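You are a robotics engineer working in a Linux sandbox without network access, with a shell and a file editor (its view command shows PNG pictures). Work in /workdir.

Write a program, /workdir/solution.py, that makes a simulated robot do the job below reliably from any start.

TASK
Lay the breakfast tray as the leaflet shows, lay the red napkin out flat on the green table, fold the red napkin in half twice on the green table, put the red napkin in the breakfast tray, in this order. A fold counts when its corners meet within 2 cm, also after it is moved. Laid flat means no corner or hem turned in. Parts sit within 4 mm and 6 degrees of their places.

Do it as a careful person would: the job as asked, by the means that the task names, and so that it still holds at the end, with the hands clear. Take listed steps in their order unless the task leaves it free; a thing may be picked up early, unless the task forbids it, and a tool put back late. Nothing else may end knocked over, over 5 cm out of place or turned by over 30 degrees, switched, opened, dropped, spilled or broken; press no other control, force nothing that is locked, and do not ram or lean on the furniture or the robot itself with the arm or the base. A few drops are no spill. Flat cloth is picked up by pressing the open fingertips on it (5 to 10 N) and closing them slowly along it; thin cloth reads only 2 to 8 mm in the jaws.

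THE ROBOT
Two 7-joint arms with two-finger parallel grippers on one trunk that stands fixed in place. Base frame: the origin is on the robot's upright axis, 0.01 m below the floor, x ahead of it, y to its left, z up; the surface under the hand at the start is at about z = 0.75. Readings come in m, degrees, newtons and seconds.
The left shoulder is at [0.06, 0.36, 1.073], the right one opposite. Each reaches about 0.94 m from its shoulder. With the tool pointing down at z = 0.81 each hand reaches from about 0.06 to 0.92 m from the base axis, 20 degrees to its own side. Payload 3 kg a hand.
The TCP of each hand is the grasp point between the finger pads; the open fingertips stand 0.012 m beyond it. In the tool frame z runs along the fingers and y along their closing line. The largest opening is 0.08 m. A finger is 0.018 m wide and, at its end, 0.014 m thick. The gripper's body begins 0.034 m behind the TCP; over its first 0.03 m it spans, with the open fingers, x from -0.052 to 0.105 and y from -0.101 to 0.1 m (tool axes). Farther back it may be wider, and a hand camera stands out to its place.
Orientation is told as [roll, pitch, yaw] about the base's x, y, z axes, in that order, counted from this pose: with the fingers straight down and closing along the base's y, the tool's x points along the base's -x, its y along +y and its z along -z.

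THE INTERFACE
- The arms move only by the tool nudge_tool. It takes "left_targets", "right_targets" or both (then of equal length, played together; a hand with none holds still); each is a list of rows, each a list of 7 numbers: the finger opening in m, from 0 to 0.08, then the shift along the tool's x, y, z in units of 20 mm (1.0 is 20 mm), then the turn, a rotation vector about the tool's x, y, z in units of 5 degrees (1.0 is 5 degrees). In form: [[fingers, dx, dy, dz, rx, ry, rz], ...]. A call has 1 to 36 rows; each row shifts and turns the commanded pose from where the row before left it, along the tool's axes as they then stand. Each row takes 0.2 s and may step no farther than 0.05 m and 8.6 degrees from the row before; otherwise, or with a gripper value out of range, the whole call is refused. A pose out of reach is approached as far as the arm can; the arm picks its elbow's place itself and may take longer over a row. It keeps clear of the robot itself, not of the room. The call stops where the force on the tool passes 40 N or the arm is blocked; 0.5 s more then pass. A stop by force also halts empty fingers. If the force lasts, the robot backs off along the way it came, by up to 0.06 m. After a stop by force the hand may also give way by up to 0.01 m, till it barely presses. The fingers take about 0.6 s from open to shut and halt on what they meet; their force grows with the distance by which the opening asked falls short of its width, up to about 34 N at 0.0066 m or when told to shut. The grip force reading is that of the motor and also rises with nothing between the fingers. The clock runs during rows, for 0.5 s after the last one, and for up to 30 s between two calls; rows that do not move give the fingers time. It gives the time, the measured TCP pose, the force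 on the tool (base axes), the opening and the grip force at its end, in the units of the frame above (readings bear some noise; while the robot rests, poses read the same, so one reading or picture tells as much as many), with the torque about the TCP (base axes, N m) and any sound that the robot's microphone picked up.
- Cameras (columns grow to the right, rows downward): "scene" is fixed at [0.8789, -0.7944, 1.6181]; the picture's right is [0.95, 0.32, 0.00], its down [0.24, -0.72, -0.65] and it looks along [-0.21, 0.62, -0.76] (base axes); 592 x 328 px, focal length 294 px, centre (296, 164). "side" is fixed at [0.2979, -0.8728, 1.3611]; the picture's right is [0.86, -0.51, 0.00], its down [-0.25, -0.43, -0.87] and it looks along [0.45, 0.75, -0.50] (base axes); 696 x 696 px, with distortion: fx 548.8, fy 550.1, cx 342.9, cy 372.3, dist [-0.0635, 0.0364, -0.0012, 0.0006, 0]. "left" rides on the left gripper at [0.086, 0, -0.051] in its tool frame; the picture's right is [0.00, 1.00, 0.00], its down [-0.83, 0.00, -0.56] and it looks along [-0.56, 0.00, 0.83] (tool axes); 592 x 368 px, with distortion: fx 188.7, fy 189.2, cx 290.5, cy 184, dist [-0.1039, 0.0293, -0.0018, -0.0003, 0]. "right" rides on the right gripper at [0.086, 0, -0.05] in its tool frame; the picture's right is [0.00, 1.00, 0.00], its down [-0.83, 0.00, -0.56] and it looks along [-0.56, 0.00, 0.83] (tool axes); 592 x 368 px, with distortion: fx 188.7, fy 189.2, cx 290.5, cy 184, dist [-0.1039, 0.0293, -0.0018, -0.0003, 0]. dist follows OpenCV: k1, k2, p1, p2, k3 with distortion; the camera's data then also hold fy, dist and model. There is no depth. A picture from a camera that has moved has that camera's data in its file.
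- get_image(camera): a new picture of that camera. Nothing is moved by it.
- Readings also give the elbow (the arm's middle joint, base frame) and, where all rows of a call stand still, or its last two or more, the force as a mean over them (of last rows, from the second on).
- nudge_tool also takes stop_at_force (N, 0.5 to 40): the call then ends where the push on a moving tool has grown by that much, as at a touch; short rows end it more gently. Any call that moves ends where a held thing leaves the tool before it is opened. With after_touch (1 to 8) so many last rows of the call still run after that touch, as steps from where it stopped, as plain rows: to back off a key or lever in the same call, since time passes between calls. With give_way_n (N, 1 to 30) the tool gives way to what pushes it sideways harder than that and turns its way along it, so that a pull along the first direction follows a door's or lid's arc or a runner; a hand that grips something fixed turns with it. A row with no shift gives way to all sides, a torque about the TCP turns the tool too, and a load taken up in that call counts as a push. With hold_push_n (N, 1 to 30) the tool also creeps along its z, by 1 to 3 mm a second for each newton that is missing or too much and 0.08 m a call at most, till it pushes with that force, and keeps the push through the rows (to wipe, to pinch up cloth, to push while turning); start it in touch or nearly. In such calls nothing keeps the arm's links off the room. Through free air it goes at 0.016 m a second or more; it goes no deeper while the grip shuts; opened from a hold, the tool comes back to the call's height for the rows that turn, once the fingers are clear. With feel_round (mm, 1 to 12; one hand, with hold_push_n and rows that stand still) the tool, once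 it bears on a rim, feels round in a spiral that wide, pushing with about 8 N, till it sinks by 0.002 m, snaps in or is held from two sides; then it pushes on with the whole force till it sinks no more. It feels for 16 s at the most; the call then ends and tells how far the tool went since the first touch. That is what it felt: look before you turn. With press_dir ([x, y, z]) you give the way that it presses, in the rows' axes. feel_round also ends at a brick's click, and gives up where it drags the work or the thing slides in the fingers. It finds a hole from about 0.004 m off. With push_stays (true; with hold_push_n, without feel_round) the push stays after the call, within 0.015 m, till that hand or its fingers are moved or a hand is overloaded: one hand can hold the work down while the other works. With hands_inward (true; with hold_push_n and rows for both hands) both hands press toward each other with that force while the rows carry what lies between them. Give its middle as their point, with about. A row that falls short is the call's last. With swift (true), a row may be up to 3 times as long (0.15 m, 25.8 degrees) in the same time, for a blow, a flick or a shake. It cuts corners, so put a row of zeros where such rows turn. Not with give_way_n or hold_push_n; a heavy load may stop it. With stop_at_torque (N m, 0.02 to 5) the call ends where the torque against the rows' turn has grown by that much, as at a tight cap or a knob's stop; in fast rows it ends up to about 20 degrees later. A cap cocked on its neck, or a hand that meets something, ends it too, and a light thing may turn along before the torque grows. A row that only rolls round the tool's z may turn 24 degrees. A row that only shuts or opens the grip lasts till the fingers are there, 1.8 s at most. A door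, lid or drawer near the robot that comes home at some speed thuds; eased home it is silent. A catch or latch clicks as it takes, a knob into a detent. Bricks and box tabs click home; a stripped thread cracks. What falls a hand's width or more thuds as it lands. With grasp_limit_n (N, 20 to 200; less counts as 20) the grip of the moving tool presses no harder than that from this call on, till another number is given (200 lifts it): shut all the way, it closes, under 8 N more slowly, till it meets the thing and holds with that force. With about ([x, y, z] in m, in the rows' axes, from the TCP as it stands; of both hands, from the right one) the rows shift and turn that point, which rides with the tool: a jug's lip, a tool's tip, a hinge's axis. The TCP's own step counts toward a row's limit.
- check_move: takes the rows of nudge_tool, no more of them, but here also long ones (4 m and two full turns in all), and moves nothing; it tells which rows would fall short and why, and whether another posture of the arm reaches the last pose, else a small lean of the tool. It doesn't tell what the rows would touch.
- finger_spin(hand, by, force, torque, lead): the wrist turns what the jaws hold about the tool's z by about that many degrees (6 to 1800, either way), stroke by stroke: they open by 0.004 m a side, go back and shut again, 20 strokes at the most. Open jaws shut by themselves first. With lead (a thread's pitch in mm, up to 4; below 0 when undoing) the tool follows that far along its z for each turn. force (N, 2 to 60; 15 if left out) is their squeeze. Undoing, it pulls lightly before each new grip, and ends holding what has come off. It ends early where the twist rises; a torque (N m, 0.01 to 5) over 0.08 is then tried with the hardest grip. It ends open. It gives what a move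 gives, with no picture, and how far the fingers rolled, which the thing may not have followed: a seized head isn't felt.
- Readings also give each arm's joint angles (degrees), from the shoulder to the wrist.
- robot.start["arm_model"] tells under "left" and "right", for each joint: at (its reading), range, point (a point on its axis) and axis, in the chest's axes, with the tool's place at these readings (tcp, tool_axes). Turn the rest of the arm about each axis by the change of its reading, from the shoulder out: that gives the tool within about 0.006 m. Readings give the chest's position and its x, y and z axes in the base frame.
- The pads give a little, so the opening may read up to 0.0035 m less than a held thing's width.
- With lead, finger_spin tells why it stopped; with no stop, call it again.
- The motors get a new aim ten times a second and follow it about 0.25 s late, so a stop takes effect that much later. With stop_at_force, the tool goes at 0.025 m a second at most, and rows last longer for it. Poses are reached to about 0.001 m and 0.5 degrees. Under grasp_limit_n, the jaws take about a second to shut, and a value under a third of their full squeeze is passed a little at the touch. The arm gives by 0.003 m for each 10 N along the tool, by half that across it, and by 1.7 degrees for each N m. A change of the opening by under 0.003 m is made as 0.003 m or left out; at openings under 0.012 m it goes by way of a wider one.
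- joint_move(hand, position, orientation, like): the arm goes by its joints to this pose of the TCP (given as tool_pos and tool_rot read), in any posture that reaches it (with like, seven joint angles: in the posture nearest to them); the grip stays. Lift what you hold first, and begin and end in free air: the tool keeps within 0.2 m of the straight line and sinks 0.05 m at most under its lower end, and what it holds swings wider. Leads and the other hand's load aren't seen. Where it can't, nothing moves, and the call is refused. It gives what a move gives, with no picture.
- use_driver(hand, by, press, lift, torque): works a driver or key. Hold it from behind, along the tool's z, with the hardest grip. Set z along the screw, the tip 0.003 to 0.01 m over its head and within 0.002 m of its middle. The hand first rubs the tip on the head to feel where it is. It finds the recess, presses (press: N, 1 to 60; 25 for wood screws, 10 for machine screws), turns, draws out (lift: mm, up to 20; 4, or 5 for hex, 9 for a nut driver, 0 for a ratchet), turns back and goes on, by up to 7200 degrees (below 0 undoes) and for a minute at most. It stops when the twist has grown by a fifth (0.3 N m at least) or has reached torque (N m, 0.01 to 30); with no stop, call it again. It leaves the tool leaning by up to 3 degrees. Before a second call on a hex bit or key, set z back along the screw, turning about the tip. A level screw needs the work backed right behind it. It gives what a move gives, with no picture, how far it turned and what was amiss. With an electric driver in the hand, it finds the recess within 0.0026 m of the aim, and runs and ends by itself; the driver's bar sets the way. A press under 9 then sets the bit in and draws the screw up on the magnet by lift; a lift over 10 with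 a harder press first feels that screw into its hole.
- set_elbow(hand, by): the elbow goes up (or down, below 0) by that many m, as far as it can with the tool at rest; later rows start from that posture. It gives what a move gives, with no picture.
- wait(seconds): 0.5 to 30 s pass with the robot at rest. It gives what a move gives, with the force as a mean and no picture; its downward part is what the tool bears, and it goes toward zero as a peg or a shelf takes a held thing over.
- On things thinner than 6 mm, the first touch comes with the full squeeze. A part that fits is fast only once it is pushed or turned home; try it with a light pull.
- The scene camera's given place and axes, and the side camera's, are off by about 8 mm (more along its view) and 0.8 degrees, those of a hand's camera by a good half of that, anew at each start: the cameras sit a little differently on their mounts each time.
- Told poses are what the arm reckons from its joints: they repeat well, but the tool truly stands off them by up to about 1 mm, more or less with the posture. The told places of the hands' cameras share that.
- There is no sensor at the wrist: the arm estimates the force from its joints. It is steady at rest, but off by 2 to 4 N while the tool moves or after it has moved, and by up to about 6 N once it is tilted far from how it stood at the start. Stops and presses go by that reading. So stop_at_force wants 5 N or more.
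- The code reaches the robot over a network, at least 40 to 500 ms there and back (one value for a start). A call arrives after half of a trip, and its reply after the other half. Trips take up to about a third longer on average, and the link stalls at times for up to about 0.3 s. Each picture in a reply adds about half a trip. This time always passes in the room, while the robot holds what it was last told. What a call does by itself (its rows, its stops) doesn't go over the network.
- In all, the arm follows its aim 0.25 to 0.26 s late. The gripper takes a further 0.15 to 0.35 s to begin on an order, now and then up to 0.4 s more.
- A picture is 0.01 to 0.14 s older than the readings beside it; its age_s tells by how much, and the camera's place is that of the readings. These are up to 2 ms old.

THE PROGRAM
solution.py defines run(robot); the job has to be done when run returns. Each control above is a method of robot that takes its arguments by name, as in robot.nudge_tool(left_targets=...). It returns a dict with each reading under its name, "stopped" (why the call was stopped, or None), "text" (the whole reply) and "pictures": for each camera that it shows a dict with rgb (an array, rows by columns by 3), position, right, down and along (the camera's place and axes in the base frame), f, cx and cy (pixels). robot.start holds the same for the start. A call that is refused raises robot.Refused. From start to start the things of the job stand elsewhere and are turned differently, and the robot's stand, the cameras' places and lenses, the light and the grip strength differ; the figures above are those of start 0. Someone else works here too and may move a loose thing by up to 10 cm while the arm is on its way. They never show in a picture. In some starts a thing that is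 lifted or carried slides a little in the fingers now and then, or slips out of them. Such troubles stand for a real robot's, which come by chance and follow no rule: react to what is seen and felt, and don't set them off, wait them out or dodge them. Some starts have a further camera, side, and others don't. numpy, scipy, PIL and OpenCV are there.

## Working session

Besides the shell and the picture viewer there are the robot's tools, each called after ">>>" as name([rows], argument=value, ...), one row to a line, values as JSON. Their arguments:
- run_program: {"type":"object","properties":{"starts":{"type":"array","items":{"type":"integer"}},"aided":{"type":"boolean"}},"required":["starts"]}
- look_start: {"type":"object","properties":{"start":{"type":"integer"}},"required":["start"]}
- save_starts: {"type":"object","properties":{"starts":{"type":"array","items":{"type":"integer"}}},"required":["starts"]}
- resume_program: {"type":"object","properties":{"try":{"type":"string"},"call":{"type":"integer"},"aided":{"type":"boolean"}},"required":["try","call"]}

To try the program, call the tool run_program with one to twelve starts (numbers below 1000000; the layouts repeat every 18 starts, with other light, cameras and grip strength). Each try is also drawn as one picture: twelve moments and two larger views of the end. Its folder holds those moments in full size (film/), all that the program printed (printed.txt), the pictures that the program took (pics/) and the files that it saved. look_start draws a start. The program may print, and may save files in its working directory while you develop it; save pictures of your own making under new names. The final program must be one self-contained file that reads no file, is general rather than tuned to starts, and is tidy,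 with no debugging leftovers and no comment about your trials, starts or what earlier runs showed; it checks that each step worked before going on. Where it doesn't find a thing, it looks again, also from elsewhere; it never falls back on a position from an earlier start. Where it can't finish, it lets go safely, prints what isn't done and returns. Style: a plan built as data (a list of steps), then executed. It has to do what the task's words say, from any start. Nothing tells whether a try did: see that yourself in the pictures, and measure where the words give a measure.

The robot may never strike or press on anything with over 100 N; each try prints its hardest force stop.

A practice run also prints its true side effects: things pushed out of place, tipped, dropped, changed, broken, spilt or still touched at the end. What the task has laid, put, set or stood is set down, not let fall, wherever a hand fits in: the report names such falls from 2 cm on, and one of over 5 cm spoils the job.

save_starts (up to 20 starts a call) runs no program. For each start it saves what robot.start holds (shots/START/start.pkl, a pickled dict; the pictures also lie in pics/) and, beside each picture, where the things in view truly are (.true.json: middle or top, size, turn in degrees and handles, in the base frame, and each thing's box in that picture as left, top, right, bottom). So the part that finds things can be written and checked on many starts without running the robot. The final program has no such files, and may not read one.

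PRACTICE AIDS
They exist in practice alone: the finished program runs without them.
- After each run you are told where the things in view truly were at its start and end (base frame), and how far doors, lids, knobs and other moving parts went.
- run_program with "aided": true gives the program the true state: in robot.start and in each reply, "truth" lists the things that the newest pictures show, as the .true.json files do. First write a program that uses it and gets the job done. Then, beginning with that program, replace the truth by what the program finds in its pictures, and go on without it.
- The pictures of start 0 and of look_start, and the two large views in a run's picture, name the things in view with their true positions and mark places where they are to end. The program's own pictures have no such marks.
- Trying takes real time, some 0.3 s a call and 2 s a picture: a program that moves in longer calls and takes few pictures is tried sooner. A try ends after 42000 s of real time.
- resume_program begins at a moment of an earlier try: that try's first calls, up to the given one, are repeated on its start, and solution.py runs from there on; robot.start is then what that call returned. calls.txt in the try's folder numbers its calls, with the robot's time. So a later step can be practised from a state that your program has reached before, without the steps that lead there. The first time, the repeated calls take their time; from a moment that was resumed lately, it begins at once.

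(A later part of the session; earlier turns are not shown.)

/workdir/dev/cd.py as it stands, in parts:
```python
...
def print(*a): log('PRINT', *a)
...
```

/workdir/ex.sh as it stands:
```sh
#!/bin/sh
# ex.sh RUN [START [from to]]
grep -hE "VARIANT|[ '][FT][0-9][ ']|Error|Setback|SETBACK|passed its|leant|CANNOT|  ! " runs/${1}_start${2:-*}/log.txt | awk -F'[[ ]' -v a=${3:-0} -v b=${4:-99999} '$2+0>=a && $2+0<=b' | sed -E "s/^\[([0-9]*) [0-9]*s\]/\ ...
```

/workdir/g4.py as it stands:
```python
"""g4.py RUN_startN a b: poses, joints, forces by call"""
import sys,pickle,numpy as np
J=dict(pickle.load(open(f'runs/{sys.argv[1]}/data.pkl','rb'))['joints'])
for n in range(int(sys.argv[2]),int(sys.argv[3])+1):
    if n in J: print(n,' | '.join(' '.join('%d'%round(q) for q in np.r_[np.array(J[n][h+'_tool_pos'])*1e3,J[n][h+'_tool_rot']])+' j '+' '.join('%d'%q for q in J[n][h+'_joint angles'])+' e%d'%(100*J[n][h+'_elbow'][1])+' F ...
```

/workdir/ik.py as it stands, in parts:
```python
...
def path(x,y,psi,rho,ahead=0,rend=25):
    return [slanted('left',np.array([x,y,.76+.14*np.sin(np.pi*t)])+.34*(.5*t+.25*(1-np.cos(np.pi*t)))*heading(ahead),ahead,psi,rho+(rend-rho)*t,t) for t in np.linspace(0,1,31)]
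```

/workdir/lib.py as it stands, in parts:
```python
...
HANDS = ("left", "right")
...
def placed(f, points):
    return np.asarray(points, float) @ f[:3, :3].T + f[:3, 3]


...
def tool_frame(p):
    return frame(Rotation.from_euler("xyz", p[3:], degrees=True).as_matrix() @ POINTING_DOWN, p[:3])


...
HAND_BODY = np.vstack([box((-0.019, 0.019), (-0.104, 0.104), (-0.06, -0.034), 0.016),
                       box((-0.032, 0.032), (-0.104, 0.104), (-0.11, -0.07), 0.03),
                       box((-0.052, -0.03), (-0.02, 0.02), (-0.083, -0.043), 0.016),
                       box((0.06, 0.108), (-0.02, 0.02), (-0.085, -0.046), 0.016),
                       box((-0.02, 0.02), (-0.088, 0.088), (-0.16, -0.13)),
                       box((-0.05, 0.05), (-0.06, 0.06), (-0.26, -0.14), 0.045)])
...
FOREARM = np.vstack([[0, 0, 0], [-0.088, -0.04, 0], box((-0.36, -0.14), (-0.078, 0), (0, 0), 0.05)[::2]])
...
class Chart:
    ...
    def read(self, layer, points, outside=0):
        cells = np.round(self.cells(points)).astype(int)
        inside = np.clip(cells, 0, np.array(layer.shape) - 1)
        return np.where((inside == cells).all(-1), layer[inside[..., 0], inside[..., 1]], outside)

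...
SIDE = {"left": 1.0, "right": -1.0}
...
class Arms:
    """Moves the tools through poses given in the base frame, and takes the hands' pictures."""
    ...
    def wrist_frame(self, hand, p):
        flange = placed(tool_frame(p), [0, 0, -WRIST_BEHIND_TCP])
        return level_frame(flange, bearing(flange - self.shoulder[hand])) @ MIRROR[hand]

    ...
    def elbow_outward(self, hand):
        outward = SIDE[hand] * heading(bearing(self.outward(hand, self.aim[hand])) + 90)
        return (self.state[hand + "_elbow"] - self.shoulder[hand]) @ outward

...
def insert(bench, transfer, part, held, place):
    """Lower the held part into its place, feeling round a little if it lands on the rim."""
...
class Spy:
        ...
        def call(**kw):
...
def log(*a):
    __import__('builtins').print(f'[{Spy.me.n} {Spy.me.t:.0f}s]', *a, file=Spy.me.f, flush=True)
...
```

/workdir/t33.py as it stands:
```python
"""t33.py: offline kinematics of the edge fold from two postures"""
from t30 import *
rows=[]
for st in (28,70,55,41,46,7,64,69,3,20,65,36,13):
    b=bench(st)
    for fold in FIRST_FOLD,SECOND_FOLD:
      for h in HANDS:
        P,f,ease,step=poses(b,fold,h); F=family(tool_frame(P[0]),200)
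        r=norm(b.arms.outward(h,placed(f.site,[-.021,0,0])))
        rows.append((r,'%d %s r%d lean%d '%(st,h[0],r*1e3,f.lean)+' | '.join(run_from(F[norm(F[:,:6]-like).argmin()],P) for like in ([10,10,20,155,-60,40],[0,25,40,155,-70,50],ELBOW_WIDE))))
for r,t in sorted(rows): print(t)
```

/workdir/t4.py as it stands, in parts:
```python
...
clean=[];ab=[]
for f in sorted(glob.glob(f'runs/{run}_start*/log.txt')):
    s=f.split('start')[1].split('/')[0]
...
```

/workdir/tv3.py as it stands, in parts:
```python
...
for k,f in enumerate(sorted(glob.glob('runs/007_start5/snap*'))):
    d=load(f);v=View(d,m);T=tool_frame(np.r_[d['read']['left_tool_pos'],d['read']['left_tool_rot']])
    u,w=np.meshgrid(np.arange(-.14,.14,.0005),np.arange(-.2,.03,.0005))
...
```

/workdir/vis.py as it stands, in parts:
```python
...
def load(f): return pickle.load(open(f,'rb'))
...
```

```bash
cd /workdir && python g4.py 142_start102 331 341; echo; python g4.py 142_start102 362 366; echo; python g4.py 142_start106 275 281; echo; python g4.py 142_start106 738 752; echo; python g4.py 142_start103 1673 1679; sed -n 83,87p runs/142_start102/log.txt | cut -c1-200;  sed -n 66,69p runs/142_start106/log.txt | cut -c1-200; sed -n 431,434p runs/142_start103/log.txt | cut -c1-200
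```

```text
332 580 308 1099 0 0 65 j -129 7 136 120 -5 64 75 e38 F4 | 602 -70 1097 0 0 110 j 27 10 1 100 0 69 -81 e-29 F0
334 498 315 791 0 0 65 j -130 -23 144 145 41 20 40 e25 F2 | 444 98 790 0 0 110 j 44 34 5 115 -5 30 -56 e-18 F1
335 498 315 757 0 0 65 j -127 -32 143 140 58 22 28 e20 F2 | 444 98 757 0 0 110 j 44 38 4 114 -6 27 -56 e-17 F5
336 518 316 754 0 0 66 j -128 -35 142 137 58 24 29 e20 F3 | 461 101 756 1 0 110 j 44 40 4 110 -6 29 -56 e-16 F4
337 518 316 754 0 0 66 j -128 -35 142 137 59 24 29 e20 F4 | 461 101 756 1 0 110 j 44 40 4 110 -6 29 -56 e-16 F5
338 518 316 754 0 0 66 j -128 -35 142 137 59 24 29 e20 F4 | 461 101 756 1 0 110 j 44 40 4 110 -6 29 -56 e-16 F5
339 517 316 761 0 0 66 j -126 -34 141 138 57 24 30 e20 F1 | 461 101 763 1 0 110 j 43 39 5 111 -6 30 -56 e-17 F2
340 517 316 761 0 0 66 j -126 -34 141 138 57 24 30 e20 F1 | 461 101 763 1 0 110 j 43 39 5 111 -6 30 -56 e-17 F2
341 517 316 761 0 0 66 j -126 -34 141 138 57 24 30 e20 F1 | 461 101 763 1 0 110 j 43 39 5 111 -6 30 -56 e-17 F2

363 512 297 791 0 0 -38 j 29 20 -17 143 20 17 -44 e29 F1 | 381 118 791 0 0 50 j 56 31 0 120 0 27 6 e-16 F0
364 513 297 757 0 0 -38 j 26 26 -13 141 26 14 -49 e28 F4 | 381 119 758 0 0 50 j 56 36 0 119 0 24 6 e-15 F5
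365 508 288 755 0 -1 -36 j 27 26 -12 142 27 12 -48 e27 F2 | 388 108 754 0 0 50 j 54 36 0 119 0 24 5 e-15 F4
366 507 289 755 0 -1 -36 j 27 26 -12 142 27 12 -48 e27 F2 | 388 108 754 0 0 50 j 54 36 0 119 0 24 5 e-15 F4

275 550 122 1094 0 0 -36 j -74 6 102 116 -7 65 -4 e35 F2 | 516 -258 1094 0 0 2 j -82 53 113 127 -47 83 48 e-58 F1
276 550 122 1094 0 0 -36 j -74 6 102 116 -7 65 -4 e35 F2 | 516 -258 1095 0 0 2 j 33 -15 -18 131 -5 63 15 e-38 F0
278 583 114 786 0 0 -36 j -112 -43 138 116 47 38 -41 e13 F2 | 613 -151 789 0 0 2 j 33 34 -12 116 14 30 8 e-23 F2
279 583 113 752 0 0 -36 j -114 -47 141 114 51 36 -43 e12 F0 | 613 -151 753 0 0 2 j 32 39 -10 115 15 27 8 e-23 F3
280 580 110 750 0 0 -35 j -113 -48 140 115 52 35 -42 e12 F1 | 615 -144 750 0 0 2 j 32 40 -10 114 14 27 9 e-22 F2
281 580 110 750 1 0 -34 j -113 -48 140 115 52 35 -42 e12 F5 | 614 -143 750 0 0 2 j 32 40 -10 114 15 26 9 e-22 F1

738 475 24 749 0 0 -66 j -23 62 59 121 -78 51 19 e41 F6 | 589 -232 748 0 0 114 j -132 -40 149 122 44 28 -130 e-19 F5
739 474 24 807 0 0 -66 j -27 56 66 124 -71 54 16 e42 F1 | 588 -232 807 0 0 114 j -123 -34 139 125 40 34 -128 e-19 F2
740 474 24 807 0 0 -66 j -28 56 66 124 -71 54 16 e42 F0 | 588 -232 807 0 0 114 j -139 -28 155 126 25 29 -117 e-24 F1
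741 548 85 1093 0 0 -95 j -47 51 99 109 -50 84 -31 e48 F2 | 515 -293 1095 0 0 85 j -121 24 134 132 -18 65 -62 e-45 F1
744 548 86 1093 0 0 -109 j -47 54 100 109 -52 87 -44 e48 F1 | 514 -293 1096 0 0 70 j -124 22 137 132 -17 65 -48 e-44 F1
746 549 85 1093 0 0 -94 j -47 51 99 109 -50 84 -31 e48 F1 | 515 -293 1095 0 0 86 j -122 23 135 132 -18 65 -62 e-45 F2
748 539 -23 786 0 0 -95 j -18 67 64 106 -72 60 -16 e38 F2 | 526 -183 787 0 0 86 j -120 -30 146 134 40 25 -93 e-19 F3
749 539 -23 752 0 0 -95 j -16 70 61 104 -75 58 -16 e37 F1 | 525 -182 752 0 0 86 j -121 -36 148 131 48 24 -98 e-17 F0
750 539 -23 750 0 0 -95 j -16 70 60 104 -75 57 -15 e37 F7 | 526 -183 749 0 0 86 j -121 -36 149 131 48 24 -99 e-17 F5
751 530 -15 751 0 0 -85 j -16 67 59 107 -75 56 -5 e38 F1 | 526 -181 749 0 0 94 j -122 -36 149 131 46 23 -106 e-17 F1
752 530 -16 756 0 0 -86 j -17 67 60 107 -74 56 -5 e38 F1 | 525 -181 764 0 0 94 j -119 -34 146 131 46 25 -105 e-17 F1

1673 526 234 1105 0 0 -35 j -96 28 119 126 -26 70 0 e48 F0 | 556 -145 1105 0 0 145 j -58 49 103 112 -48 84 -87 e-51 F2
1675 467 96 797 0 0 -35 j -98 -30 137 136 46 28 -34 e15 F1 | 616 -7 796 0 0 145 j -18 68 63 96 -69 62 -77 e-38 F1
1676 468 96 762 0 0 -35 j -103 -35 143 133 52 25 -38 e14 F1 | 616 -8 762 0 0 145 j -16 71 60 94 -70 60 -77 e-38 F1
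1677 468 96 760 0 0 -35 j -103 -35 143 133 52 25 -39 e13 F4 | 616 -8 760 0 0 145 j -16 71 59 94 -71 60 -77 e-38 F5
1678 631 190 760 0 0 -112 j -133 -43 151 112 36 33 -118 e19 F1 | 575 8 760 0 0 67 j -11 61 51 101 -62 51 3 e-35 F2
1679 631 190 764 0 0 -112 j -133 -43 151 113 36 33 -118 e19 F2 | 575 8 764 0 0 67 j -11 61 51 101 -61 51 3 e-35 F2
[326 669s] let_go_of_hem [[-9, -53, 1], [40, -173, 1], [-204, 9, 3], [82, 92, 1]]
[328 673s]   ! set_elbow ['left hand out of reach, approached as far as the arm can: row 1']
[331 677s] sheet [273 336 310  63] 58 ([[-119, 288, 1], [-100, 418, 1], [19, 137, 3], [-272, 209, 1]], 0.34, 42)
[333 684s] hang_by_two_corners > HANG2 slack 153
[336 695s]   ! nudge_tool ['the right wrist leant on something, up to 41 N', 'stopped in row 17 (right hand): the arm was blocked (hand on the other arm); the commanded pose is now the measured one']
[271 607s] turn_on_table ('TWIST', True, -59)
[274 610s] sheet [ 70 489 315 306] 16 ([[-265, 71, 0], [17, 73, 0], [-26, 433, 0], [-8, 272, 8]], 0.44, 35)
[277 620s] hang_by_two_corners > HANG2 slack 15
[280 632s]   ! nudge_tool ['the right forearm leant on something, up to 42 N', 'stopped in row 17 (right hand): the arm was blocked (forearm on the other arm); the commanded pose is now the measured o
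[1661 3486s] SETBACK in bring_to_edge the napkin has lost its shape
[1661 3486s] PRINT fold the napkin in half again: the napkin has lost its shape
[1672 3499s] sheet [360 186 392 184] 8 ([[-10, 97, 6], [-4, 95, 9], [-365, 82, -15], [-365, 76, -13]], 0.51, 10)
[1678 3519s]   ! nudge_tool ['the right wrist leant on something, up to 34 N', 'stopped in row 33 (right hand): the arm was blocked (hand on the other arm); the commanded pose is now the measured one'
```

```bash
cd /workdir && cat src/20_shapes.py
```

```text
# ---------------------------------------------------------------- shapes of the things

# An outline is what edges a shape shows to an eye: points, tangents (the inside lies to their
# left) and for each the change of colour on the way out; a cue of zeros stands for any change.
Outline = namedtuple("Outline", "points tangents cues")
ANY_CHANGE, BRIGHTER, GREENER = (0.0, 0.0, 0.0), (0.33, 0.33, 0.33), (-0.62, 1.0, 0.0)

FINGERTIP, PALM = 0.012, 0.0325
OPEN = 0.08
PAD_EDGES = 0.001 * np.array([
    [[9.3, 49.1, 9.2], [9.3, 38.8, 9.0]], [[9.2, 49.2, -6.0], [9.2, 49.4, 8.9]],
    [[-8.9, 40.0, -5.5], [-8.9, 49.3, -5.5]], [[-8.0, 40.1, 0.7], [-9.0, 40.0, -5.7]],
    [[-5.9, 39.8, 11.3], [-7.8, 39.8, 7.6]]])
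HAND_BODY = np.vstack([box((-0.019, 0.019), (-0.104, 0.104), (-0.06, -0.034), 0.016),
                       box((-0.032, 0.032), (-0.104, 0.104), (-0.11, -0.07), 0.03),
                       box((-0.052, -0.03), (-0.02, 0.02), (-0.083, -0.043), 0.016),
                       box((0.06, 0.108), (-0.02, 0.02), (-0.085, -0.046), 0.016),
                       box((-0.02, 0.02), (-0.088, 0.088), (-0.16, -0.13)),
                       box((-0.05, 0.05), (-0.06, 0.06), (-0.26, -0.14), 0.045)])
# The left forearm's core and wrist's underside, in a level frame at the top of the hand, x away from the shoulder.
FOREARM = np.vstack([[0, 0, 0], [-0.088, -0.04, 0], box((-0.36, -0.14), (-0.078, 0), (0, 0), 0.05)[::2]])
FOREARM_RADIUS = 0.045
UNDER_WRIST = box((-0.18, -0.02), (-0.13, 0.055), (-0.045, -0.045), 0.06)[::2]
LINE_OF_SIGHT = np.linspace([0.08, 0, -0.045], [0.03, 0, 0.0], 8)

TRAY_HALF = np.array([0.158, 0.124])
TRAY_TOP, TRAY_FLOOR = 0.018, 0.006
TRAY_BED, TRAY_BED_HALF = np.array([-0.034, 0.0, TRAY_FLOOR]), 0.118
WELLS = [(0.121, 0.080, 0.0265), (0.121, 0.020, 0.0215), (0.121, -0.036, 0.0225), (0.121, -0.088, 0.0175)]


def joined(pieces):
    """One outline from (points, tangents, cue) pieces."""
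    return Outline(*(np.concatenate([np.broadcast_to(piece[k], piece[0].shape) for piece in pieces])
                     for k in range(3)))


def finger_points(gap):
    """Points that fill the two fingers, in the tool's frame."""
    one = np.vstack([box((-0.009, 0.009), (0, 0.014), (-0.006, FINGERTIP)),
                     box((-0.01, 0.01), (0.01, 0.027), (-0.034, -0.022))]) + [0, gap / 2, 0]
    return np.vstack([one, one * [1, -1, 1]])


def pad_outline(eye):
    """The black pads of the fully open fingers, in the tool's frame."""
    pieces = []
    for (a, b), side in product(PAD_EDGES, (1, -1)):
        mirror = np.array([1, side, 1])
        pieces.append((np.linspace(a, b, 9)[2:-2] * mirror, unit(b - a) * mirror * side, BRIGHTER))
    return joined(pieces)


def tray_border(eye):
    pieces = []
    for out in map(heading, (0, 90, 180, 270)):
        along = np.cross(UP, out)
        depth, half = abs(out[:2]) @ TRAY_HALF, abs(along[:2]) @ TRAY_HALF - 0.01
        middle = out * depth + UP * (0.0 if eye @ out > depth else TRAY_TOP)
        pieces.append((np.linspace(middle - along * half, middle + along * half, 32), along, GREENER))
    return joined(pieces)


def well_rims(eye):
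    rims = [(circle(radius, TRAY_TOP, 28), [x, y, 0]) for x, y, radius in WELLS]
    return joined([(points + middle, tangents, BRIGHTER) for (points, tangents), middle in rims])


def tray_outline(eye):
    return joined([tray_border(eye), well_rims(eye)])


class Part:
    """A round part. Its frame has the origin at half height and z along the axis."""

    def __init__(self, name, colour, pieces, grip_height, lying, rim=True):
        """pieces: convex stretches of the profile as (radius, height) in mm; lying: (tilt, height)."""
        pieces = [0.001 * np.array(piece, float) for piece in pieces]
        self.name, self.colour, self.lying, self.rim = name, colour, lying, rim
        self.profile = np.concatenate(pieces)
        self.radius, self.height = self.profile.max(axis=0)
        self.grip = grip_height - self.height / 2
        self.skins = [np.concatenate([circle(r, z - self.height / 2, 60)[0] for r, z in piece])
                      for piece in pieces]
        self.skin = np.concatenate(self.skins)[::5]

    def width_at(self, z):
        return 2 * np.interp(z + self.height / 2, self.profile[:, 1], self.profile[:, 0])

    def sunk(self, depth):
        """What shows of the part when it sits that deep in a hollow."""
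        twin = copy(self)
        floor = [-1, -1, depth - self.height / 2]
        twin.skins, twin.skin = [np.maximum(skin, floor) for skin in self.skins], np.maximum(self.skin, floor)
        return twin

    def outline(self, eye):
        sight = unit(-eye)
        across = unit(np.cross(sight, [0.36, 0.48, 0.8]))
        plane = np.array([across, np.cross(across, sight)]).T

        def flat(points):
            return (1000 * (points - eye) @ plane / ((points - eye) @ sight)[:, None]).astype(np.float32)

        hulls = [skin[cv2.convexHull(flat(skin), returnPoints=False)[:, 0]] for skin in self.skins]
        pieces = []
        for hull in hulls:
            loop = np.vstack([hull, hull[:1]])
            run = np.r_[0, np.cumsum(norm(np.diff(flat(loop), axis=0)))]
            at = np.interp(np.linspace(0, run[-1], 56 // len(hulls), endpoint=False), run, range(len(loop)))
            k = at.astype(int)
            points = loop[k] + (loop[k + 1] - loop[k]) * (at - k)[:, None]
            steps = np.roll(points, -1, axis=0) - np.roll(points, 1, axis=0)
            shown = np.ones(len(points), bool)
            for other in (flat(h) for h in hulls if h is not hull):
                shown &= [cv2.pointPolygonTest(other, p.tolist(), False) < 0 for p in flat(points)]
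            pieces.append((points[shown], unit(steps[shown]), ANY_CHANGE))
        if self.rim and eye[2] > self.height / 2:
            pieces.append((*circle(self.profile[-1, 0], self.height / 2, 32), ANY_CHANGE))
        return joined(pieces)


EGG_PROFILE = [(21.5 * np.sin(a) * (1 + 0.125 * np.cos(a)), 28.5 * (1 - np.cos(a)))
               for a in np.linspace(0, np.pi, 31)]
GLASS = Part("juice glass", "blue", [[(25, 0), (28, 82)]], 0.066, (88, 0.0265))
CUP = Part("egg cup", "white", [[(20, 0), (20, 13), (12, 18)], [(12, 18), (20, 30), (23.5, 52)]],
           0.043, (86, 0.0217))
JAR = Part("honey jar", "gold", [[(19, 0), (21, 2), (21, 45), (20.3, 46)]], 0.036, (90, 0.021))
SHAKER = Part("salt shaker", "white", [[(16, 0), (16, 58), (10, 63), (4, 64)]], 0.046, (90, 0.016), rim=False)
EGG = Part("egg", "white", [EGG_PROFILE], 0.0335, (92, 0.0205), rim=False)
PARTS = (GLASS, CUP, JAR, SHAKER, EGG)
EGG_IN_REST = 0.036
```

```bash
cd /workdir && cat > t34.py <<'E'
"""t34.py RUN..: model gap between the arms at two-hand presses, with the leanings"""
import sys,glob,re; sys.path.insert(0,'/workdir')
from ik import *
A=Arms.__new__(Arms); A.shoulder={h:np.array([.06,.36*s,1.073]) for h,s in SIDE.items()}
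gs=[]
for run in sys.argv[1:]:
  for d in sorted(glob.glob(f'runs/{run}_start*')):
    try: J=dict(pickle.load(open(d+'/data.pkl','rb'))['joints'])
    except Exception: continue
    bad={int(m[1]):m[2] for m in re.finditer(r'\[(\d+) \d+s\]   ! \w+ \[.*?the (\w+ \w+ leant on something, up to \d\d+ N.{0,90})',open(d+'/log.txt').read())}
    last=-9
    for n,r in J.items():
        if 'left_tool_pos' not in r: continue
        P={h:np.r_[r[h+'_tool_pos'],r[h+'_tool_rot']] for h in HANDS}
        low=max(p[2] for p in P.values())<.775
        if not(low or n in bad): continue
        hands=[placed(tool_frame(p),HAND_BODY) for p in P.values()]
        fa=[placed(A.wrist_frame(h,p),FOREARM)[:,:2] for h,p in P.items()]
        g=(cdist(*hands).min(),cdist(*fa).min()-.09)
        A.state=r;A.aim=P
        if n in bad and n>last+8: print(d[5:],n,np.round(np.array(g)*1e3),[round(100*A.elbow_outward(h)) for h in HANDS],[round(r[h+'_joint angles'][2]) for h in HANDS],[np.round(p[[0,1,2,5]]*[1e3,1e3,1e3,1]).astype(int).tolist() for p in P.values()],re.sub(r"leant on something, up to |stopped in row|the arm was blocked",'',bad[n])[:70]); last=n
        elif low: gs.append(min(g))
print(len(gs),np.histogram(gs,[-1,0,.01,.018,.025,.03,.04,.05,.07,.1,1])[0])
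E
python t34.py 142 117 092 074 073
```

```text
142_start102 336 [59. 85.] [-14, 2] [143, 5] [[518, 316, 754, 66], [461, 101, 756, 110]] right wrist 41 N', ' 17 (right hand):  (hand on the other arm); the co
142_start102 365 [59. 39.] [-5, 0] [-13, 0] [[508, 288, 755, -36], [388, 108, 754, 50]] right wrist 39 N', ' 17 (right hand):  (hand on the other arm); the co
142_start103 1678 [84. 74.] [-10, 17] [152, 52] [[631, 190, 760, -112], [575, 8, 760, 67]] right wrist 34 N', ' 33 (right hand):  (hand on the other arm); the co
142_start106 280 [ 56. 134.] [-14, -4] [141, -11] [[580, 110, 750, -35], [615, -144, 750, 2]] right forearm 42 N', ' 17 (right hand):  (forearm on the other arm); t
142_start106 751 [60. 74.] [21, -11] [60, 150] [[530, -15, 751, -85], [526, -181, 749, 94]] left wrist 44 N', ' 5 (left hand):  (hand on the other arm); the comma
142_start106 767 [101.  89.] [22, -12] [57, 149] [[483, -1, 750, -66], [557, -193, 749, 113]] left wrist 27 N', ' 6 (right hand): ; the commanded pose is now the me
117_start62 410 [41. 62.] [-12, -2] [142, -6] [[478, -73, 753, 58], [624, -228, 754, 83]] left forearm 44 N', ' 17 (right hand):  (forearm on the other arm); th
117_start62 648 [ 33. 142.] [-12, -13] [147, 145] [[470, 158, 750, -17], [393, -70, 751, -17]] right forearm 23 N']
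092_start54 656 [ 43. 102.] [2, -14] [7, 140] [[661, 127, 760, 8], [613, -88, 761, 26]] left forearm 27 N']
074_start36 332 [26.  9.] [3, -2] [8, -13] [[586, 80, 752, 24], [794, -25, 755, 9]] right forearm 14 N']
074_start46 346 [25. 54.] [-12, 1] [144, 6] [[351, -17, 753, 47], [589, -131, 755, -154]] right forearm 45 N', ' 19 (right hand):  (forearm on the other arm); t
073_start44 1042 [37. -6.] [10, 8] [30, 26] [[583, -14, 754, 2], [713, -119, 755, 165]] left wrist 36 N']
11032 [  14   98  808 1296  683 1331 1145 1669 1652 2336]
```

```bash
cd /workdir
cat g2.py; python g2.py 142
```

```text
"""g2.py RUN: per fold: error of the far-corner estimates, drag, and top minus bottom corners"""
import re,glob,sys,numpy as np
J=lambda a:str(np.array(a).tolist()).replace(' ','')
for f in sorted(glob.glob(f'runs/{sys.argv[1]}_start*/log.txt')):
    st=f.split('start')[1].split('/')[0]; fresh=False
    for l in open(f):
        m=re.match(r'\[(\d+) (\d+)s\] (.*)',l)
        if not m: continue
        n,t,x=m.groups(); arr=lambda:np.array(eval(x[x.index('[['):x.index(']]')+2]))
        if x.startswith("bring_to_edge ('T1'"):
            d=eval(x[14:]); o=np.array(d[2]); near=np.flatnonzero(o[:,0]<100); near=near[np.argsort(-o[near,1])]; far=np.flatnonzero(o[:,0]>100); far=far[np.argsort(-o[far,1])]; est=np.array(d[1][1])
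        elif x.startswith('T3'): o3=arr(); y=x[x.index(']]')+2:]; est3=np.array(eval(y[y.index('[['):y.index(']]')+2]))
        elif x.startswith("fold_napkin ('T4'"): o4=arr(); fresh=True
        elif 'T5 CHECK' in x and fresh:
            fresh=False; F=1+(abs(o[near[0],1]-o[near[1],1])<100); chk=x[11:x.index('[[')]
            if F==1: print(st,n,'F1 est',J(est-o[far,:2]),'drag',J((o4-o)[far,:2]),'est3',J(est3-o4[far,:2]),'top',J(o4[near]-o4[far]),chk)
            else: print(st,n,'F2 est',J(est[0]-o[far,:2]),'drag',J((o4-o)[far[0],:2]),'rel est3: low',J(o4[far]-np.r_[est3[0],0]),'top',J(o4[near]-np.r_[est3[0],0]),chk)
101 909 F1 est [[-4,3],[15,-17]] drag [[2,-2],[21,-7]] est3 [[-6,5],[-6,-10]] top [[-5,7,-1],[5,1,2]] True [183 377 184 370] 4 [2 3 3 8] 
101 972 F2 est [[9,0],[9,5]] drag [10,1] rel est3: low [[2,-3,3],[6,-3,3]] top [[6,1,8],[19,-10,11]] True [184 185 181 187] 5 [7 5 4 8] 
103 1627 F1 est [[0,-2],[3,-3]] drag [[4,0],[1,0]] est3 [[-5,-1],[2,-2]] top [[-5,-1,1],[2,4,-2]] True [186 376 184 372] 2 [1 3 3 5] 
106 729 F1 est [[-2,-2],[-4,-1]] drag [[5,-4],[17,-6]] est3 [[-7,5],[-16,9]] top [[-9,0,1],[-3,17,12]] True [182 378 182 377] 4 [2 3 3 2] 
106 825 F2 est [[-2,-1],[15,2]] drag [7,0] rel est3: low [[5,-3,0],[-5,-3,5]] top [[11,-12,12],[17,-19,4]] True [192 184 184 189] 4 [16  4  5  6] 
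90 612 F1 est [[-3,-3],[0,-2]] drag [[3,0],[1,0]] est3 [[-5,1],[-1,-2]] top [[-6,-2,3],[-2,0,4]] True [182 375 187 370] 4 [3 3 4 5] 
90 1076 F1 est [[1,-3],[-8,-5]] drag [[42,-5],[-3,1]] est3 [[-49,9],[1,-5]] top [[-33,-2,18],[-3,-7,-1]] True [185 374 186 361] 4 [1 3 4 2] 
90 1137 F2 est [[8,-6],[2,-5]] drag [0,0] rel est3: low [[-8,1,1],[0,-1,1]] top [[7,-2,9],[10,0,9]] True [188 181 189 183] 1 [4 7 6 5] 
91 736 F1 est [[6,2],[1,-1]] drag [[12,0],[5,-3]] est3 [[-6,2],[-2,6]] top [[0,3,5],[4,14,0]] True [183 374 185 372] 4 [4 4 3 6] 
93 462 F1 est [[-1,1],[2,-3]] drag [[12,4],[6,1]] est3 [[-13,-4],[-3,3]] top [[1,-1,0],[5,5,2]] True [181 375 185 371] 3 [5 4 3 6] 
93 527 F2 est [[6,-1],[0,3]] drag [16,3] rel est3: low [[10,9,1],[13,6,1]] top [[17,1,9],[5,1,8]] True [190 184 186 186] 1 [9 3 5 3] 
95 581 F1 est [[-2,-2],[2,-3]] drag [[10,-2],[1,-3]] est3 [[-12,1],[2,4]] top [[3,-8,0],[1,6,-1]] True [184 379 185 366] 4 [3 3 4 3] 
95 642 F2 est [[7,-2],[1,-1]] drag [4,-1] rel est3: low [[-2,-1,3],[1,0,2]] top [[0,0,5],[-1,0,9]] True [184 187 187 184] 1 [2 3 2 4] 
98 688 F1 est [[3,-4],[-3,-3]] drag [[5,-4],[1,-1]] est3 [[-2,0],[-1,1]] top [[-4,2,0],[0,4,1]] True [185 371 184 371] 3 [6 2 4 3] 
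98 752 F2 est [[3,-3],[7,-2]] drag [13,-1] rel est3: low [[14,0,1],[11,-3,2]] top [[8,-2,11],[16,-8,11]] True [188 183 189 185] 1 [8 2 4 7] 
98 934 F1 est [[2,-5],[10,-7]] drag [[14,1],[4,-2]] est3 [[-12,-6],[6,-5]] top [[3,-16,1],[5,1,3]] True [182 371 185 373] 2 [3 2 4 7] 
98 997 F2 est [[4,-2],[3,3]] drag [-1,1] rel est3: low [[-6,3,2],[-4,0,2]] top [[4,2,4],[6,2,5]] True [192 185 188 186] 1 [5 7 7 9] 
```

```bash
cd /workdir && for s in 90 93 95 98 101 106 103; do echo "== $s"; W=250 ./ex.sh 142 $s | grep -E "T4|T5|T6|T7|T9" | sed -E 's/ +/ /g'; done
```

```text
== 90
609 T4 [[353 188 1] [351 -180 2] [349 -180 6] [347 186 4]] [368 368 7 4 366 366])
612 T5 CHECK 1 True [182 375 187 370] 4 [3 3 4 5] [[350 189] [168 188] [166 -187] [353 -181]] [368 368 7 4 366 366]
1073 T4 [[349 -179 2] [392 177 2] [359 175 20] [346 -186 1]] [358 355 7 38 365 362])
1076 T5 CHECK 1 True [185 374 186 361] 4 [1 3 4 2] [[395 173] [213 204] [160 -166] [345 -185]] [358 357 7 15 366 365]
1134 T4 [[337 102 1] [352 99 9] [355 101 9] [345 100 1]] [17 20 8 4 11 13])
1137 T5 CHECK 2 True [188 181 189 183] 1 [4 7 6 5] [[353 100] [166 91] [174 -91] [363 -83]] [17 20 8 4 11 13]
1147 T6 [[-125 -8 1] [-130 3 8] [-134 4 8] [-128 -3 1]] [14 17 6 4 10 12])
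1150 T5 CHECK 2 True [182 183 182 185] 3 [1 6 1 4] [[19 183] [147 54] [279 181] [152 311]] [14 17 6 4 10 12]
1161 T6 [[-123 -13 1] [-129 -2 8] [-133 -1 8] [-126 -8 1]] [14 17 6 4 10 12])
1173 T7 [[-135 2 28] [-126 14 35] [-129 17 35] [-135 6 29]] [17 18 4 4 13 14])
1181 T6 [[-128 -4 7] [-122 6 13] [-125 10 13] [-128 -1 7]] [13 15 2 5 11 13])
1183 T5 CHECK 2 True [181 184 188 194] 6 [ 3 1 1 10] [[83 -216] [80 -397] [264 -405] [277 -218]] [13 15 2 5 11 13]
1183 T9 DONE [13 15 2 5 11 13] [[-128 88 7] [-117 90 13] [-116 95 13] [-126 89 7]] 272)
== 93
459 T4 [[357 -166 6] [352 -171 4] [349 197 1] [350 196 1]] [7 363 362 368 367 1])
462 T5 CHECK 1 True [181 375 185 371] 3 [5 4 3 6] [[348 200] [167 202] [173 -173] [357 -171]] [7 363 362 368 367 1]
523 T4 [[357 115 1] [360 112 1] [352 107 8] [364 107 9]] [4 12 13 12 10 12])
527 T5 CHECK 2 True [190 184 186 186] 1 [9 3 5 3] [[367 113] [177 117] [170 -67] [356 -72]] [4 12 13 12 10 12]
537 T6 [[-132 -8 2] [-132 -3 1] [-121 -6 7] [-130 1 7]] [5 12 10 14 7 12])
540 T5 CHECK 2 True [192 191 185 186] 2 [7 3 3 0] [[13 -225] [151 -358] [284 -220] [147 -96]] [5 12 10 14 7 12]
551 T6 [[-130 -9 2] [-132 -5 1] [-121 -6 7] [-130 0 7]] [5 11 10 13 8 11])
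564 T7 [[-128 -6 35] [-130 -3 36] [-119 -3 31] [-125 3 35]] [4 10 9 12 7 10])
572 T6 [[-129 -6 8] [-132 -2 7] [-117 -3 13] [-126 2 13]] [5 13 9 16 9 10])
574 T5 CHECK 2 True [186 179 177 190] 3 [5 2 1 2] [[78 -474] [85 -660] [263 -657] [268 -480]] [5 13 9 16 9 10]
574 T9 DONE [5 13 9 16 9 10] [[-129 87 8] [-129 92 7] [-119 81 13] [-122 91 13]] 260)
== 95
578 T4 [[351 -176 4] [350 -182 5] [360 185 1] [363 177 1]] [6 361 354 368 360 8])
581 T5 CHECK 1 True [184 379 185 366] 4 [3 3 4 3] [[360 184] [177 194] [166 -185] [351 -182]] [6 361 354 368 360 8]
639 T4 [[346 98 3] [349 99 2] [347 99 9] [348 99 5]] [3 6 3 7 3 4])
642 T5 CHECK 2 True [184 187 187 184] 1 [2 3 2 4] [[349 97] [165 93] [174 -94] [361 -87]] [3 6 3 7 3 4]
652 T6 [[-131 3 3] [-137 0 3] [-132 0 8] [-133 1 5]] [6 5 3 7 4 3])
655 T5 CHECK 2 True [185 187 186 186] 1 [3 3 2 2] [[14 23] [142 -111] [277 19] [147 152]] [6 5 3 7 4 3]
667 T6 [[-128 -2 3] [-134 -3 3] [-128 -3 8] [-130 -3 5]] [6 5 3 7 4 3])
680 T7 [[-128 -2 32] [-132 -3 34] [-124 -5 35] [-125 -3 34]] [4 6 4 9 7 3])
688 T6 [[-128 -1 9] [-132 -2 9] [-123 -4 14] [-125 -2 12]] [4 8 4 11 8 4])
690 T5 CHECK 2 True [188 181 177 190] 2 [4 2 1 5] [[73 -330] [77 -518] [257 -513] [263 -336]] [4 8 4 11 8 4]
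690 T9 DONE [4 8 4 11 8 4] [[-125 90 9] [-129 92 9] [-123 84 14] [-124 87 12]] 262)
== 98
684 T4 [[354 -177 3] [354 -181 2] [352 186 0] [348 188 0]] [4 363 365 367 369 4])
688 T5 CHECK 1 True [185 371 184 371] 3 [6 2 4 3] [[355 188] [171 189] [168 -181] [352 -183]] [4 363 365 367 369 4]
749 T4 [[360 103 2] [363 106 1] [357 104 11] [365 98 11]] [4 10 11 12 13 11])
752 T5 CHECK 2 True [188 183 189 185] 1 [8 2 4 7] [[368 105] [181 102] [176 -81] [364 -80]] [4 10 11 12 13 11]
762 T6 [[-128 -6 2] [-132 -6 2] [-127 -8 6] [-128 2 10]] [4 5 11 7 12 11])
765 T5 CHECK 2 True [185 185 186 187] 2 [6 2 2 5] [[16 -4] [150 -130] [282 -1] [148 129]] [4 5 11 7 12 11]
777 T6 [[-128 -5 2] [-132 -6 1] [-126 -8 9] [-127 3 11]] [4 8 12 10 14 11])
790 T7 [[-127 -9 34] [-135 -9 24] [-115 -6 29] [-117 5 35]] [13 13 17 21 26 13])
798 T6 [[-131 -6 9] [-136 -6 8] [-117 -4 12] [-121 7 16]] [5 15 17 20 21 12])
800 T5 CHECK 2 False [187 177 185 199] 7 [ 3 0 4 15] [[70 -333] [82 -519] [259 -515] [269 -331]] [5 15 17 20 21 12]
930 T4 [[361 198 0] [364 182 1] [350 -173 13] [345 -174 10]] [16 372 373 356 357 6])
934 T5 CHECK 1 True [182 371 185 373] 2 [3 2 4 7] [[363 194] [181 201] [166 -170] [351 -178]] [16 372 373 356 357 6]
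994 T4 [[355 104 5] [353 104 4] [343 105 2] [345 102 2]] [2 13 10 10 8 4])
997 T5 CHECK 2 True [192 185 188 186] 1 [5 7 7 9] [[355 104] [164 93] [178 -92] [366 -82]] [2 13 10 10 8 4]
1007 T6 [[-135 2 5] [-134 2 3] [-127 -7 1] [-129 -3 1]] [2 12 9 11 7 4])
1010 T5 CHECK 2 True [185 187 182 187] 1 [4 5 1 9] [[15 1] [144 -132] [277 -1] [151 130]] [2 12 9 11 7 4]
1022 T6 [[-132 -2 5] [-132 -3 3] [-125 -10 1] [-127 -7 1]] [2 12 8 10 7 4])
1035 T7 [[-128 0 38] [-130 1 34] [-126 -7 31] [-128 -4 31]] [5 10 8 9 6 3])
1043 T6 [[-128 3 13] [-128 3 10] [-124 -3 8] [-126 0 7]] [3 8 7 8 5 3])
1045 T5 CHECK 2 True [192 180 182 185] 4 [4 1 3 2] [[78 -330] [80 -522] [260 -518] [262 -335]] [3 8 7 8 5 3]
1045 T9 DONE [3 8 7 8 5 3] [[-122 92 13] [-122 93 10] [-124 86 8] [-123 89 7]] 268)
== 101
905 T4 [[354 177 2] [349 184 1] [361 -178 15] [356 -179 13]] [9 355 356 363 363 5])
909 T5 CHECK 1 True [183 377 184 370] 4 [2 3 3 8] [[349 183] [166 181] [178 -196] [362 -187]] [9 355 356 363 363 5]
969 T4 [[354 113 8] [367 102 11] [350 109 3] [354 109 3]] [17 8 6 20 17 4])
972 T5 CHECK 2 True [184 185 181 187] 5 [7 5 4 8] [[362 111] [178 103] [185 -82] [367 -76]] [17 9 8 20 17 4]
982 T6 [[-132 -6 7] [-135 9 9] [-125 -7 3] [-127 -5 3]] [16 8 7 20 17 3])
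985 T5 CHECK 2 True [179 186 184 191] 4 [6 3 2 8] [[15 92] [143 -33] [277 96] [149 228]] [16 8 7 20 17 3]
996 T6 [[-130 -9 6] [-132 7 9] [-122 -10 3] [-125 -7 2]] [16 9 7 20 17 4])
1008 T7 [[-133 -15 38] [-136 -2 40] [-129 -18 33] [-131 -14 34]] [13 7 5 19 14 5])
1016 T6 [[-126 -4 13] [-130 9 15] [-121 -7 10] [-124 -3 9]] [13 7 5 19 15 5])
1018 T5 CHECK 2 True [188 184 185 190] 3 [5 2 1 4] [[80 -255] [84 -444] [267 -439] [270 -255]] [13 7 5 19 15 5]
1018 T9 DONE [13 7 5 19 15 5] [[-126 86 13] [-120 97 15] [-125 80 10] [-125 85 9]] 267)
== 106
725 T4 [[342 180 1] [351 180 0] [368 -194 2] [365 -177 14]] [9 375 358 374 358 21])
729 T5 CHECK 1 True [182 378 182 377] 4 [2 3 3 2] [[347 181] [165 173] [183 -204] [365 -195]] [9 375 358 374 358 21]
822 T4 [[373 68 4] [367 75 12] [361 84 0] [351 84 5]] [12 21 27 17 20 11])
825 T5 CHECK 2 True [192 184 184 189] 4 [16 4 5 6] [[376 85] [184 81] [178 -103] [362 -104]] [14 21 27 18 20 11]
835 T6 [[-130 7 1] [-128 0 11] [-132 -13 0] [-123 -18 4]] [13 20 26 17 20 11])
838 T5 CHECK 2 True [193 187 180 191] 3 [17 3 6 3] [[3 -203] [148 -331] [280 -199] [147 -78]] [13 20 26 17 20 11]
850 T6 [[-123 -3 1] [-122 -10 11] [-124 -23 0] [-115 -28 4]] [12 20 27 17 21 11])
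864 T7 [[-119 22 27] [-111 14 26] [-123 4 31] [-116 -3 31]] [11 19 25 17 18 10])
872 T6 [[-124 8 10] [-114 1 19] [-131 -10 6] [-122 -16 15]] [16 20 25 24 19 13])
874 T5 CHECK 2 False [197 175 176 200] 5 [14 1 1 8] [[63 -471] [80 -667] [255 -656] [263 -480]] [16 20 25 24 19 13]
== 103
1623 T4 [[350 -177 8] [348 -181 10] [356 190 0] [351 189 1]] [6 367 366 372 371 5])
1627 T5 CHECK 1 True [186 376 184 372] 2 [1 3 3 5] [[355 187] [169 194] [166 -183] [350 -185]] [6 367 366 372 371 5]
```

```bash
cd /workdir && awk -F'[[ ]' '$2+0>=874 && $2+0<=935' runs/142_start106/log.txt | cut -c1-190; python - <<'E'
import pickle
D=pickle.load(open('/workdir/runs/142_start106/data.pkl','rb'))['pics']
last=None
for n,p in D.items():
    if n>860 and n<1000:
        t=[v for k,v in p['truth'].items() if 'tray' in k][0]; c=(tuple(round(x,3) for x in t.get('centre',t.get('top'))),round(t['yaw']))
        if c!=last: print(n,c); last=c
D=pickle.load(open('/workdir/runs/142_start95/data.pkl','rb'))['pics']
print(D[max(D)]['truth']['red napkin'])
E
```

```text
[874 2038s] sheet [200 197 175 176] 5 ([[-268, -230, 10], [-266, -243, 19], [-285, -239, 6], [-283, -249, 15]], 0.26, 35)
[874 2038s] packet_frame ('PACKET', [16, 20, 25, 24, 19, 13])
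[874 2038s] T5 CHECK 2 False [197 175 176 200] 5 [14  1  1  8] [[63, -471], [80, -667], [255, -656], [263, -480]] [16, 20, 25, 24, 19, 13]
[874 2038s] SETBACK in put_napkin_in_tray the fold is askew
[874 2038s] PRINT put the napkin in the tray: the fold is askew
[885 2055s] sheet [193 241 174 234] 9 ([[-268, -230, 10], [-266, -243, 19], [-285, -239, 6], [-283, -249, 15]], 0.26, 35)
[885 2055s] hang_by_one_corner > 
[891 2083s] PINCH r gap 0.048 5.9 [-115, -430] yaw -4 lean 0 sw -4
[892 2085s]   ! nudge_tool ['stopped in row 6 (right hand): the held thing left the tool; the commanded pose is now the measured one']
[892 2085s] SETBACK in hang_by_one_corner stopped in row 6 (right hand): the held thing left the tool; the commanded pose is now the measured one
[892 2085s] PRINT lay the napkin out flat: stopped in row 6 (right hand): the held thing left the tool; the commanded pose is now the measured one
[909 2119s] sheet [194 225 184 207] 8 ([[-262, -218, 9], [-262, -231, 15], [-280, -230, 6], [-277, -237, 16]], 0.27, 28)
[909 2119s] hang_by_one_corner > 
[914 2140s] PINCH r gap 0.054 7.3 [-110, -394] yaw -1 lean 0 sw -7
[920 2161s] lay ([-96, -40], -105, 'run10', [80.0, 1.8], [[-223, 43, 13], [-161, -15, 5], [-159, -16, 0], [-184, 15, 1]])
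[923 2166s] push_over [[-223, 44, 7], [-161, -15, 5], [-159, -16, 0], [-184, 15, 1]]
[926 2171s] sheet [158 175  54 241] 19 ([[-13, 172, 7], [-83, 121, 5], [-84, 120, 0], [-48, 139, 1]], 0.18, 51)
[929 2174s] sheet [151 218 142 143] 12 ([[-13, 172, 7], [-83, 121, 5], [-84, 120, 0], [-48, 139, 1]], 0.18, 51)
[929 2174s] hang_by_one_corner > 
[934 2195s] PINCH r gap 0.048 1.5 [-110, 83] yaw 0 lean 0 sw 0
866 ((0.396, -0.571, 0.741), -95)
902 ((0.395, -0.549, 0.741), -92)
925 ((0.394, -0.519, 0.741), -89)
{'name': 'red napkin', 'centre': [0.42, -0.429, 0.742], 'corners': [[0.347, -0.321, 0.741], [0.316, -0.507, 0.74], [0.494, -0.541, 0.739], [0.531, -0.364, 0.739]], 'top_z': 0.757, 'own_corners': [[0.35, -0.324, 0.741], [0.347, -0.321, 0.741], [0.351, -0.33, 0.746], [0.351, -0.327, 0.744]], 'lies_open': 0.25}
```

```bash
cd /workdir && cat src/40_world.py | sed -n 1,110p
```

```text
# ---------------------------------------------------------------- finding things

class Chart:
    """A level grid of cells with, for each colour, the number of views that show it there."""

    def __init__(self, views, where, half, cell):
        self.frame, self.half, self.cell = where, np.asarray(half, float), cell
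        cells = np.indices(np.round(2 * self.half / cell).astype(int) + 1)
        self.points = self.point(np.moveaxis(cells, 0, -1))
        colours = [view.colours(self.points) for view in views]
        self.count = {name: np.sum([c[name] for c in colours], axis=0, dtype=np.int16) for name in colours[0]}
        self.bare = self.count["green"] > 0
        self.covered = ~self.bare & (self.count["seen"] > 0)
        nearest = np.argmin([np.where(c["seen"], norm(self.points - view.eye), np.inf)
                             for c, view in zip(colours, views)], axis=0)
        self.closest = {name: np.choose(nearest, [c[name] for c in colours]) for name in colours[0]}
        self.rgb = np.choose(nearest[..., None], [sample(view.rgb, view.project(self.points)) for view in views])
        self.cloth = self.covered & (2 * self.count["red"] > self.count["seen"])

    def point(self, cells):
        flat = np.asarray(cells, float) * self.cell - self.half
        return placed(self.frame, np.concatenate([flat, np.zeros_like(flat[..., :1])], -1))

    def cells(self, points):
        return (placed(inverse(self.frame), points)[..., :2] + self.half) / self.cell

    def read(self, layer, points, outside=0):
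        cells = np.round(self.cells(points)).astype(int)
        inside = np.clip(cells, 0, np.array(layer.shape) - 1)
        return np.where((inside == cells).all(-1), layer[inside[..., 0], inside[..., 1]], outside)

    def distance_to(self, mask):
        return ndimage.distance_transform_edt(~mask) * self.cell if mask.any() else np.ones(mask.shape)

    def depth_in(self, mask):
        """How far each cell lies inside the mask; below zero, outside."""
        return self.distance_to(~mask) - self.distance_to(mask)

    def opened(self, mask, radius):
        """The mask without whatever is narrower than twice the radius."""
        return mask & (self.distance_to(self.distance_to(~mask) > radius) <= radius + self.cell)

    def rectangle(self, mask):
        """The smallest rectangle round the mask: its frame, x along the short side, and half sizes."""
        corners = self.point(cv2.boxPoints(cv2.minAreaRect(np.argwhere(mask).astype(np.float32))))
        short, long = sorted(np.diff(corners[:3], axis=0), key=norm)
        return level_frame(corners.mean(axis=0), wrapped(bearing(short), 0, 180)), norm([short, long]) / 2


def patches(mask):
    """The connected patches of a mask, the largest first."""
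    labels, _ = ndimage.label(mask)
    sizes = np.bincount(labels.ravel())[1:]
    return [labels == k + 1 for k in np.argsort(-sizes)[:24]]


def square_of_shifts(reach, step):
    ticks = np.arange(-reach, reach + step / 2, step)
    return np.array(list(product(ticks, ticks, [0.0])))


def best_shift(views, shape, where, shifts):
    scores = support(views, shape, where, shifts)
    return scores.max(), shifted(where, np.r_[shifts[scores.argmax()], 0, 0, 0])


MOUNT_SPREAD = [0.006] * 3 + [0.5] * 3


def pad_term(view, error):
    return view, pad_outline, lambda x: inverse(view.mount.told @ shifted(np.eye(4), error(x)))


def calibrate_on_pads(views):
    """Find how far a hand's camera sits off its told place from where it shows the open fingers."""
    mount, outline = views[0].mount, pad_outline(None)
    errors = box(*[(-0.016, 0.016)] * 3, 0.0013)
    back = inverse(mount.told)
    pixels, out = views[0].trace(placed(back, outline.points) - errors[:, None], outline.tangents @ back[:3, :3].T)
    light = np.log(np.max([view.rgb.mean(axis=2) for view in views], axis=0) + 10)
    contrast = np.minimum(sample(light, pixels + 2.5 * out) - sample(light, pixels - 2.5 * out), 0.5)
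    rough = np.r_[errors[contrast.mean(axis=1).argmax()], 0, 0, 0]
    mount.error = rough + fit([pad_term(view, lambda x: rough + x) for view in views], MOUNT_SPREAD, (4, 2))
    for view in views:
        view.settle()


def calibrate_on_tray(views, tray):
    """Refine both cameras' mounts and the tray's frame together; gives the latter."""
    mounts = list({id(view.mount): view.mount for view in views}.values())
    terms = []
    for view in views:
        def error(x, mount=view.mount):
            return mount.error + x[6:].reshape(-1, 6)[mounts.index(mount)]

        def to_camera(x, view=view, error=error):
            return inverse(view.told @ shifted(np.eye(4), error(x))) @ shifted(tray, x)

        terms += [pad_term(view, error), (view, tray_outline, to_camera)]
    found = fit(terms, [0.01, 0.01, 0.01, 0, 0, 2] + MOUNT_SPREAD * len(mounts), (5, 2.5))
    for mount, change in zip(mounts, found[6:].reshape(-1, 6)):
        mount.error = mount.error + change
    for view in views:
        view.settle()
    return shifted(tray, found)


def find_table(views, height):
    """The green table's frame and half sizes."""
    chart = Chart(views, level_frame([0.7, 0, height]), (0.7, 1.0), 0.005)
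```

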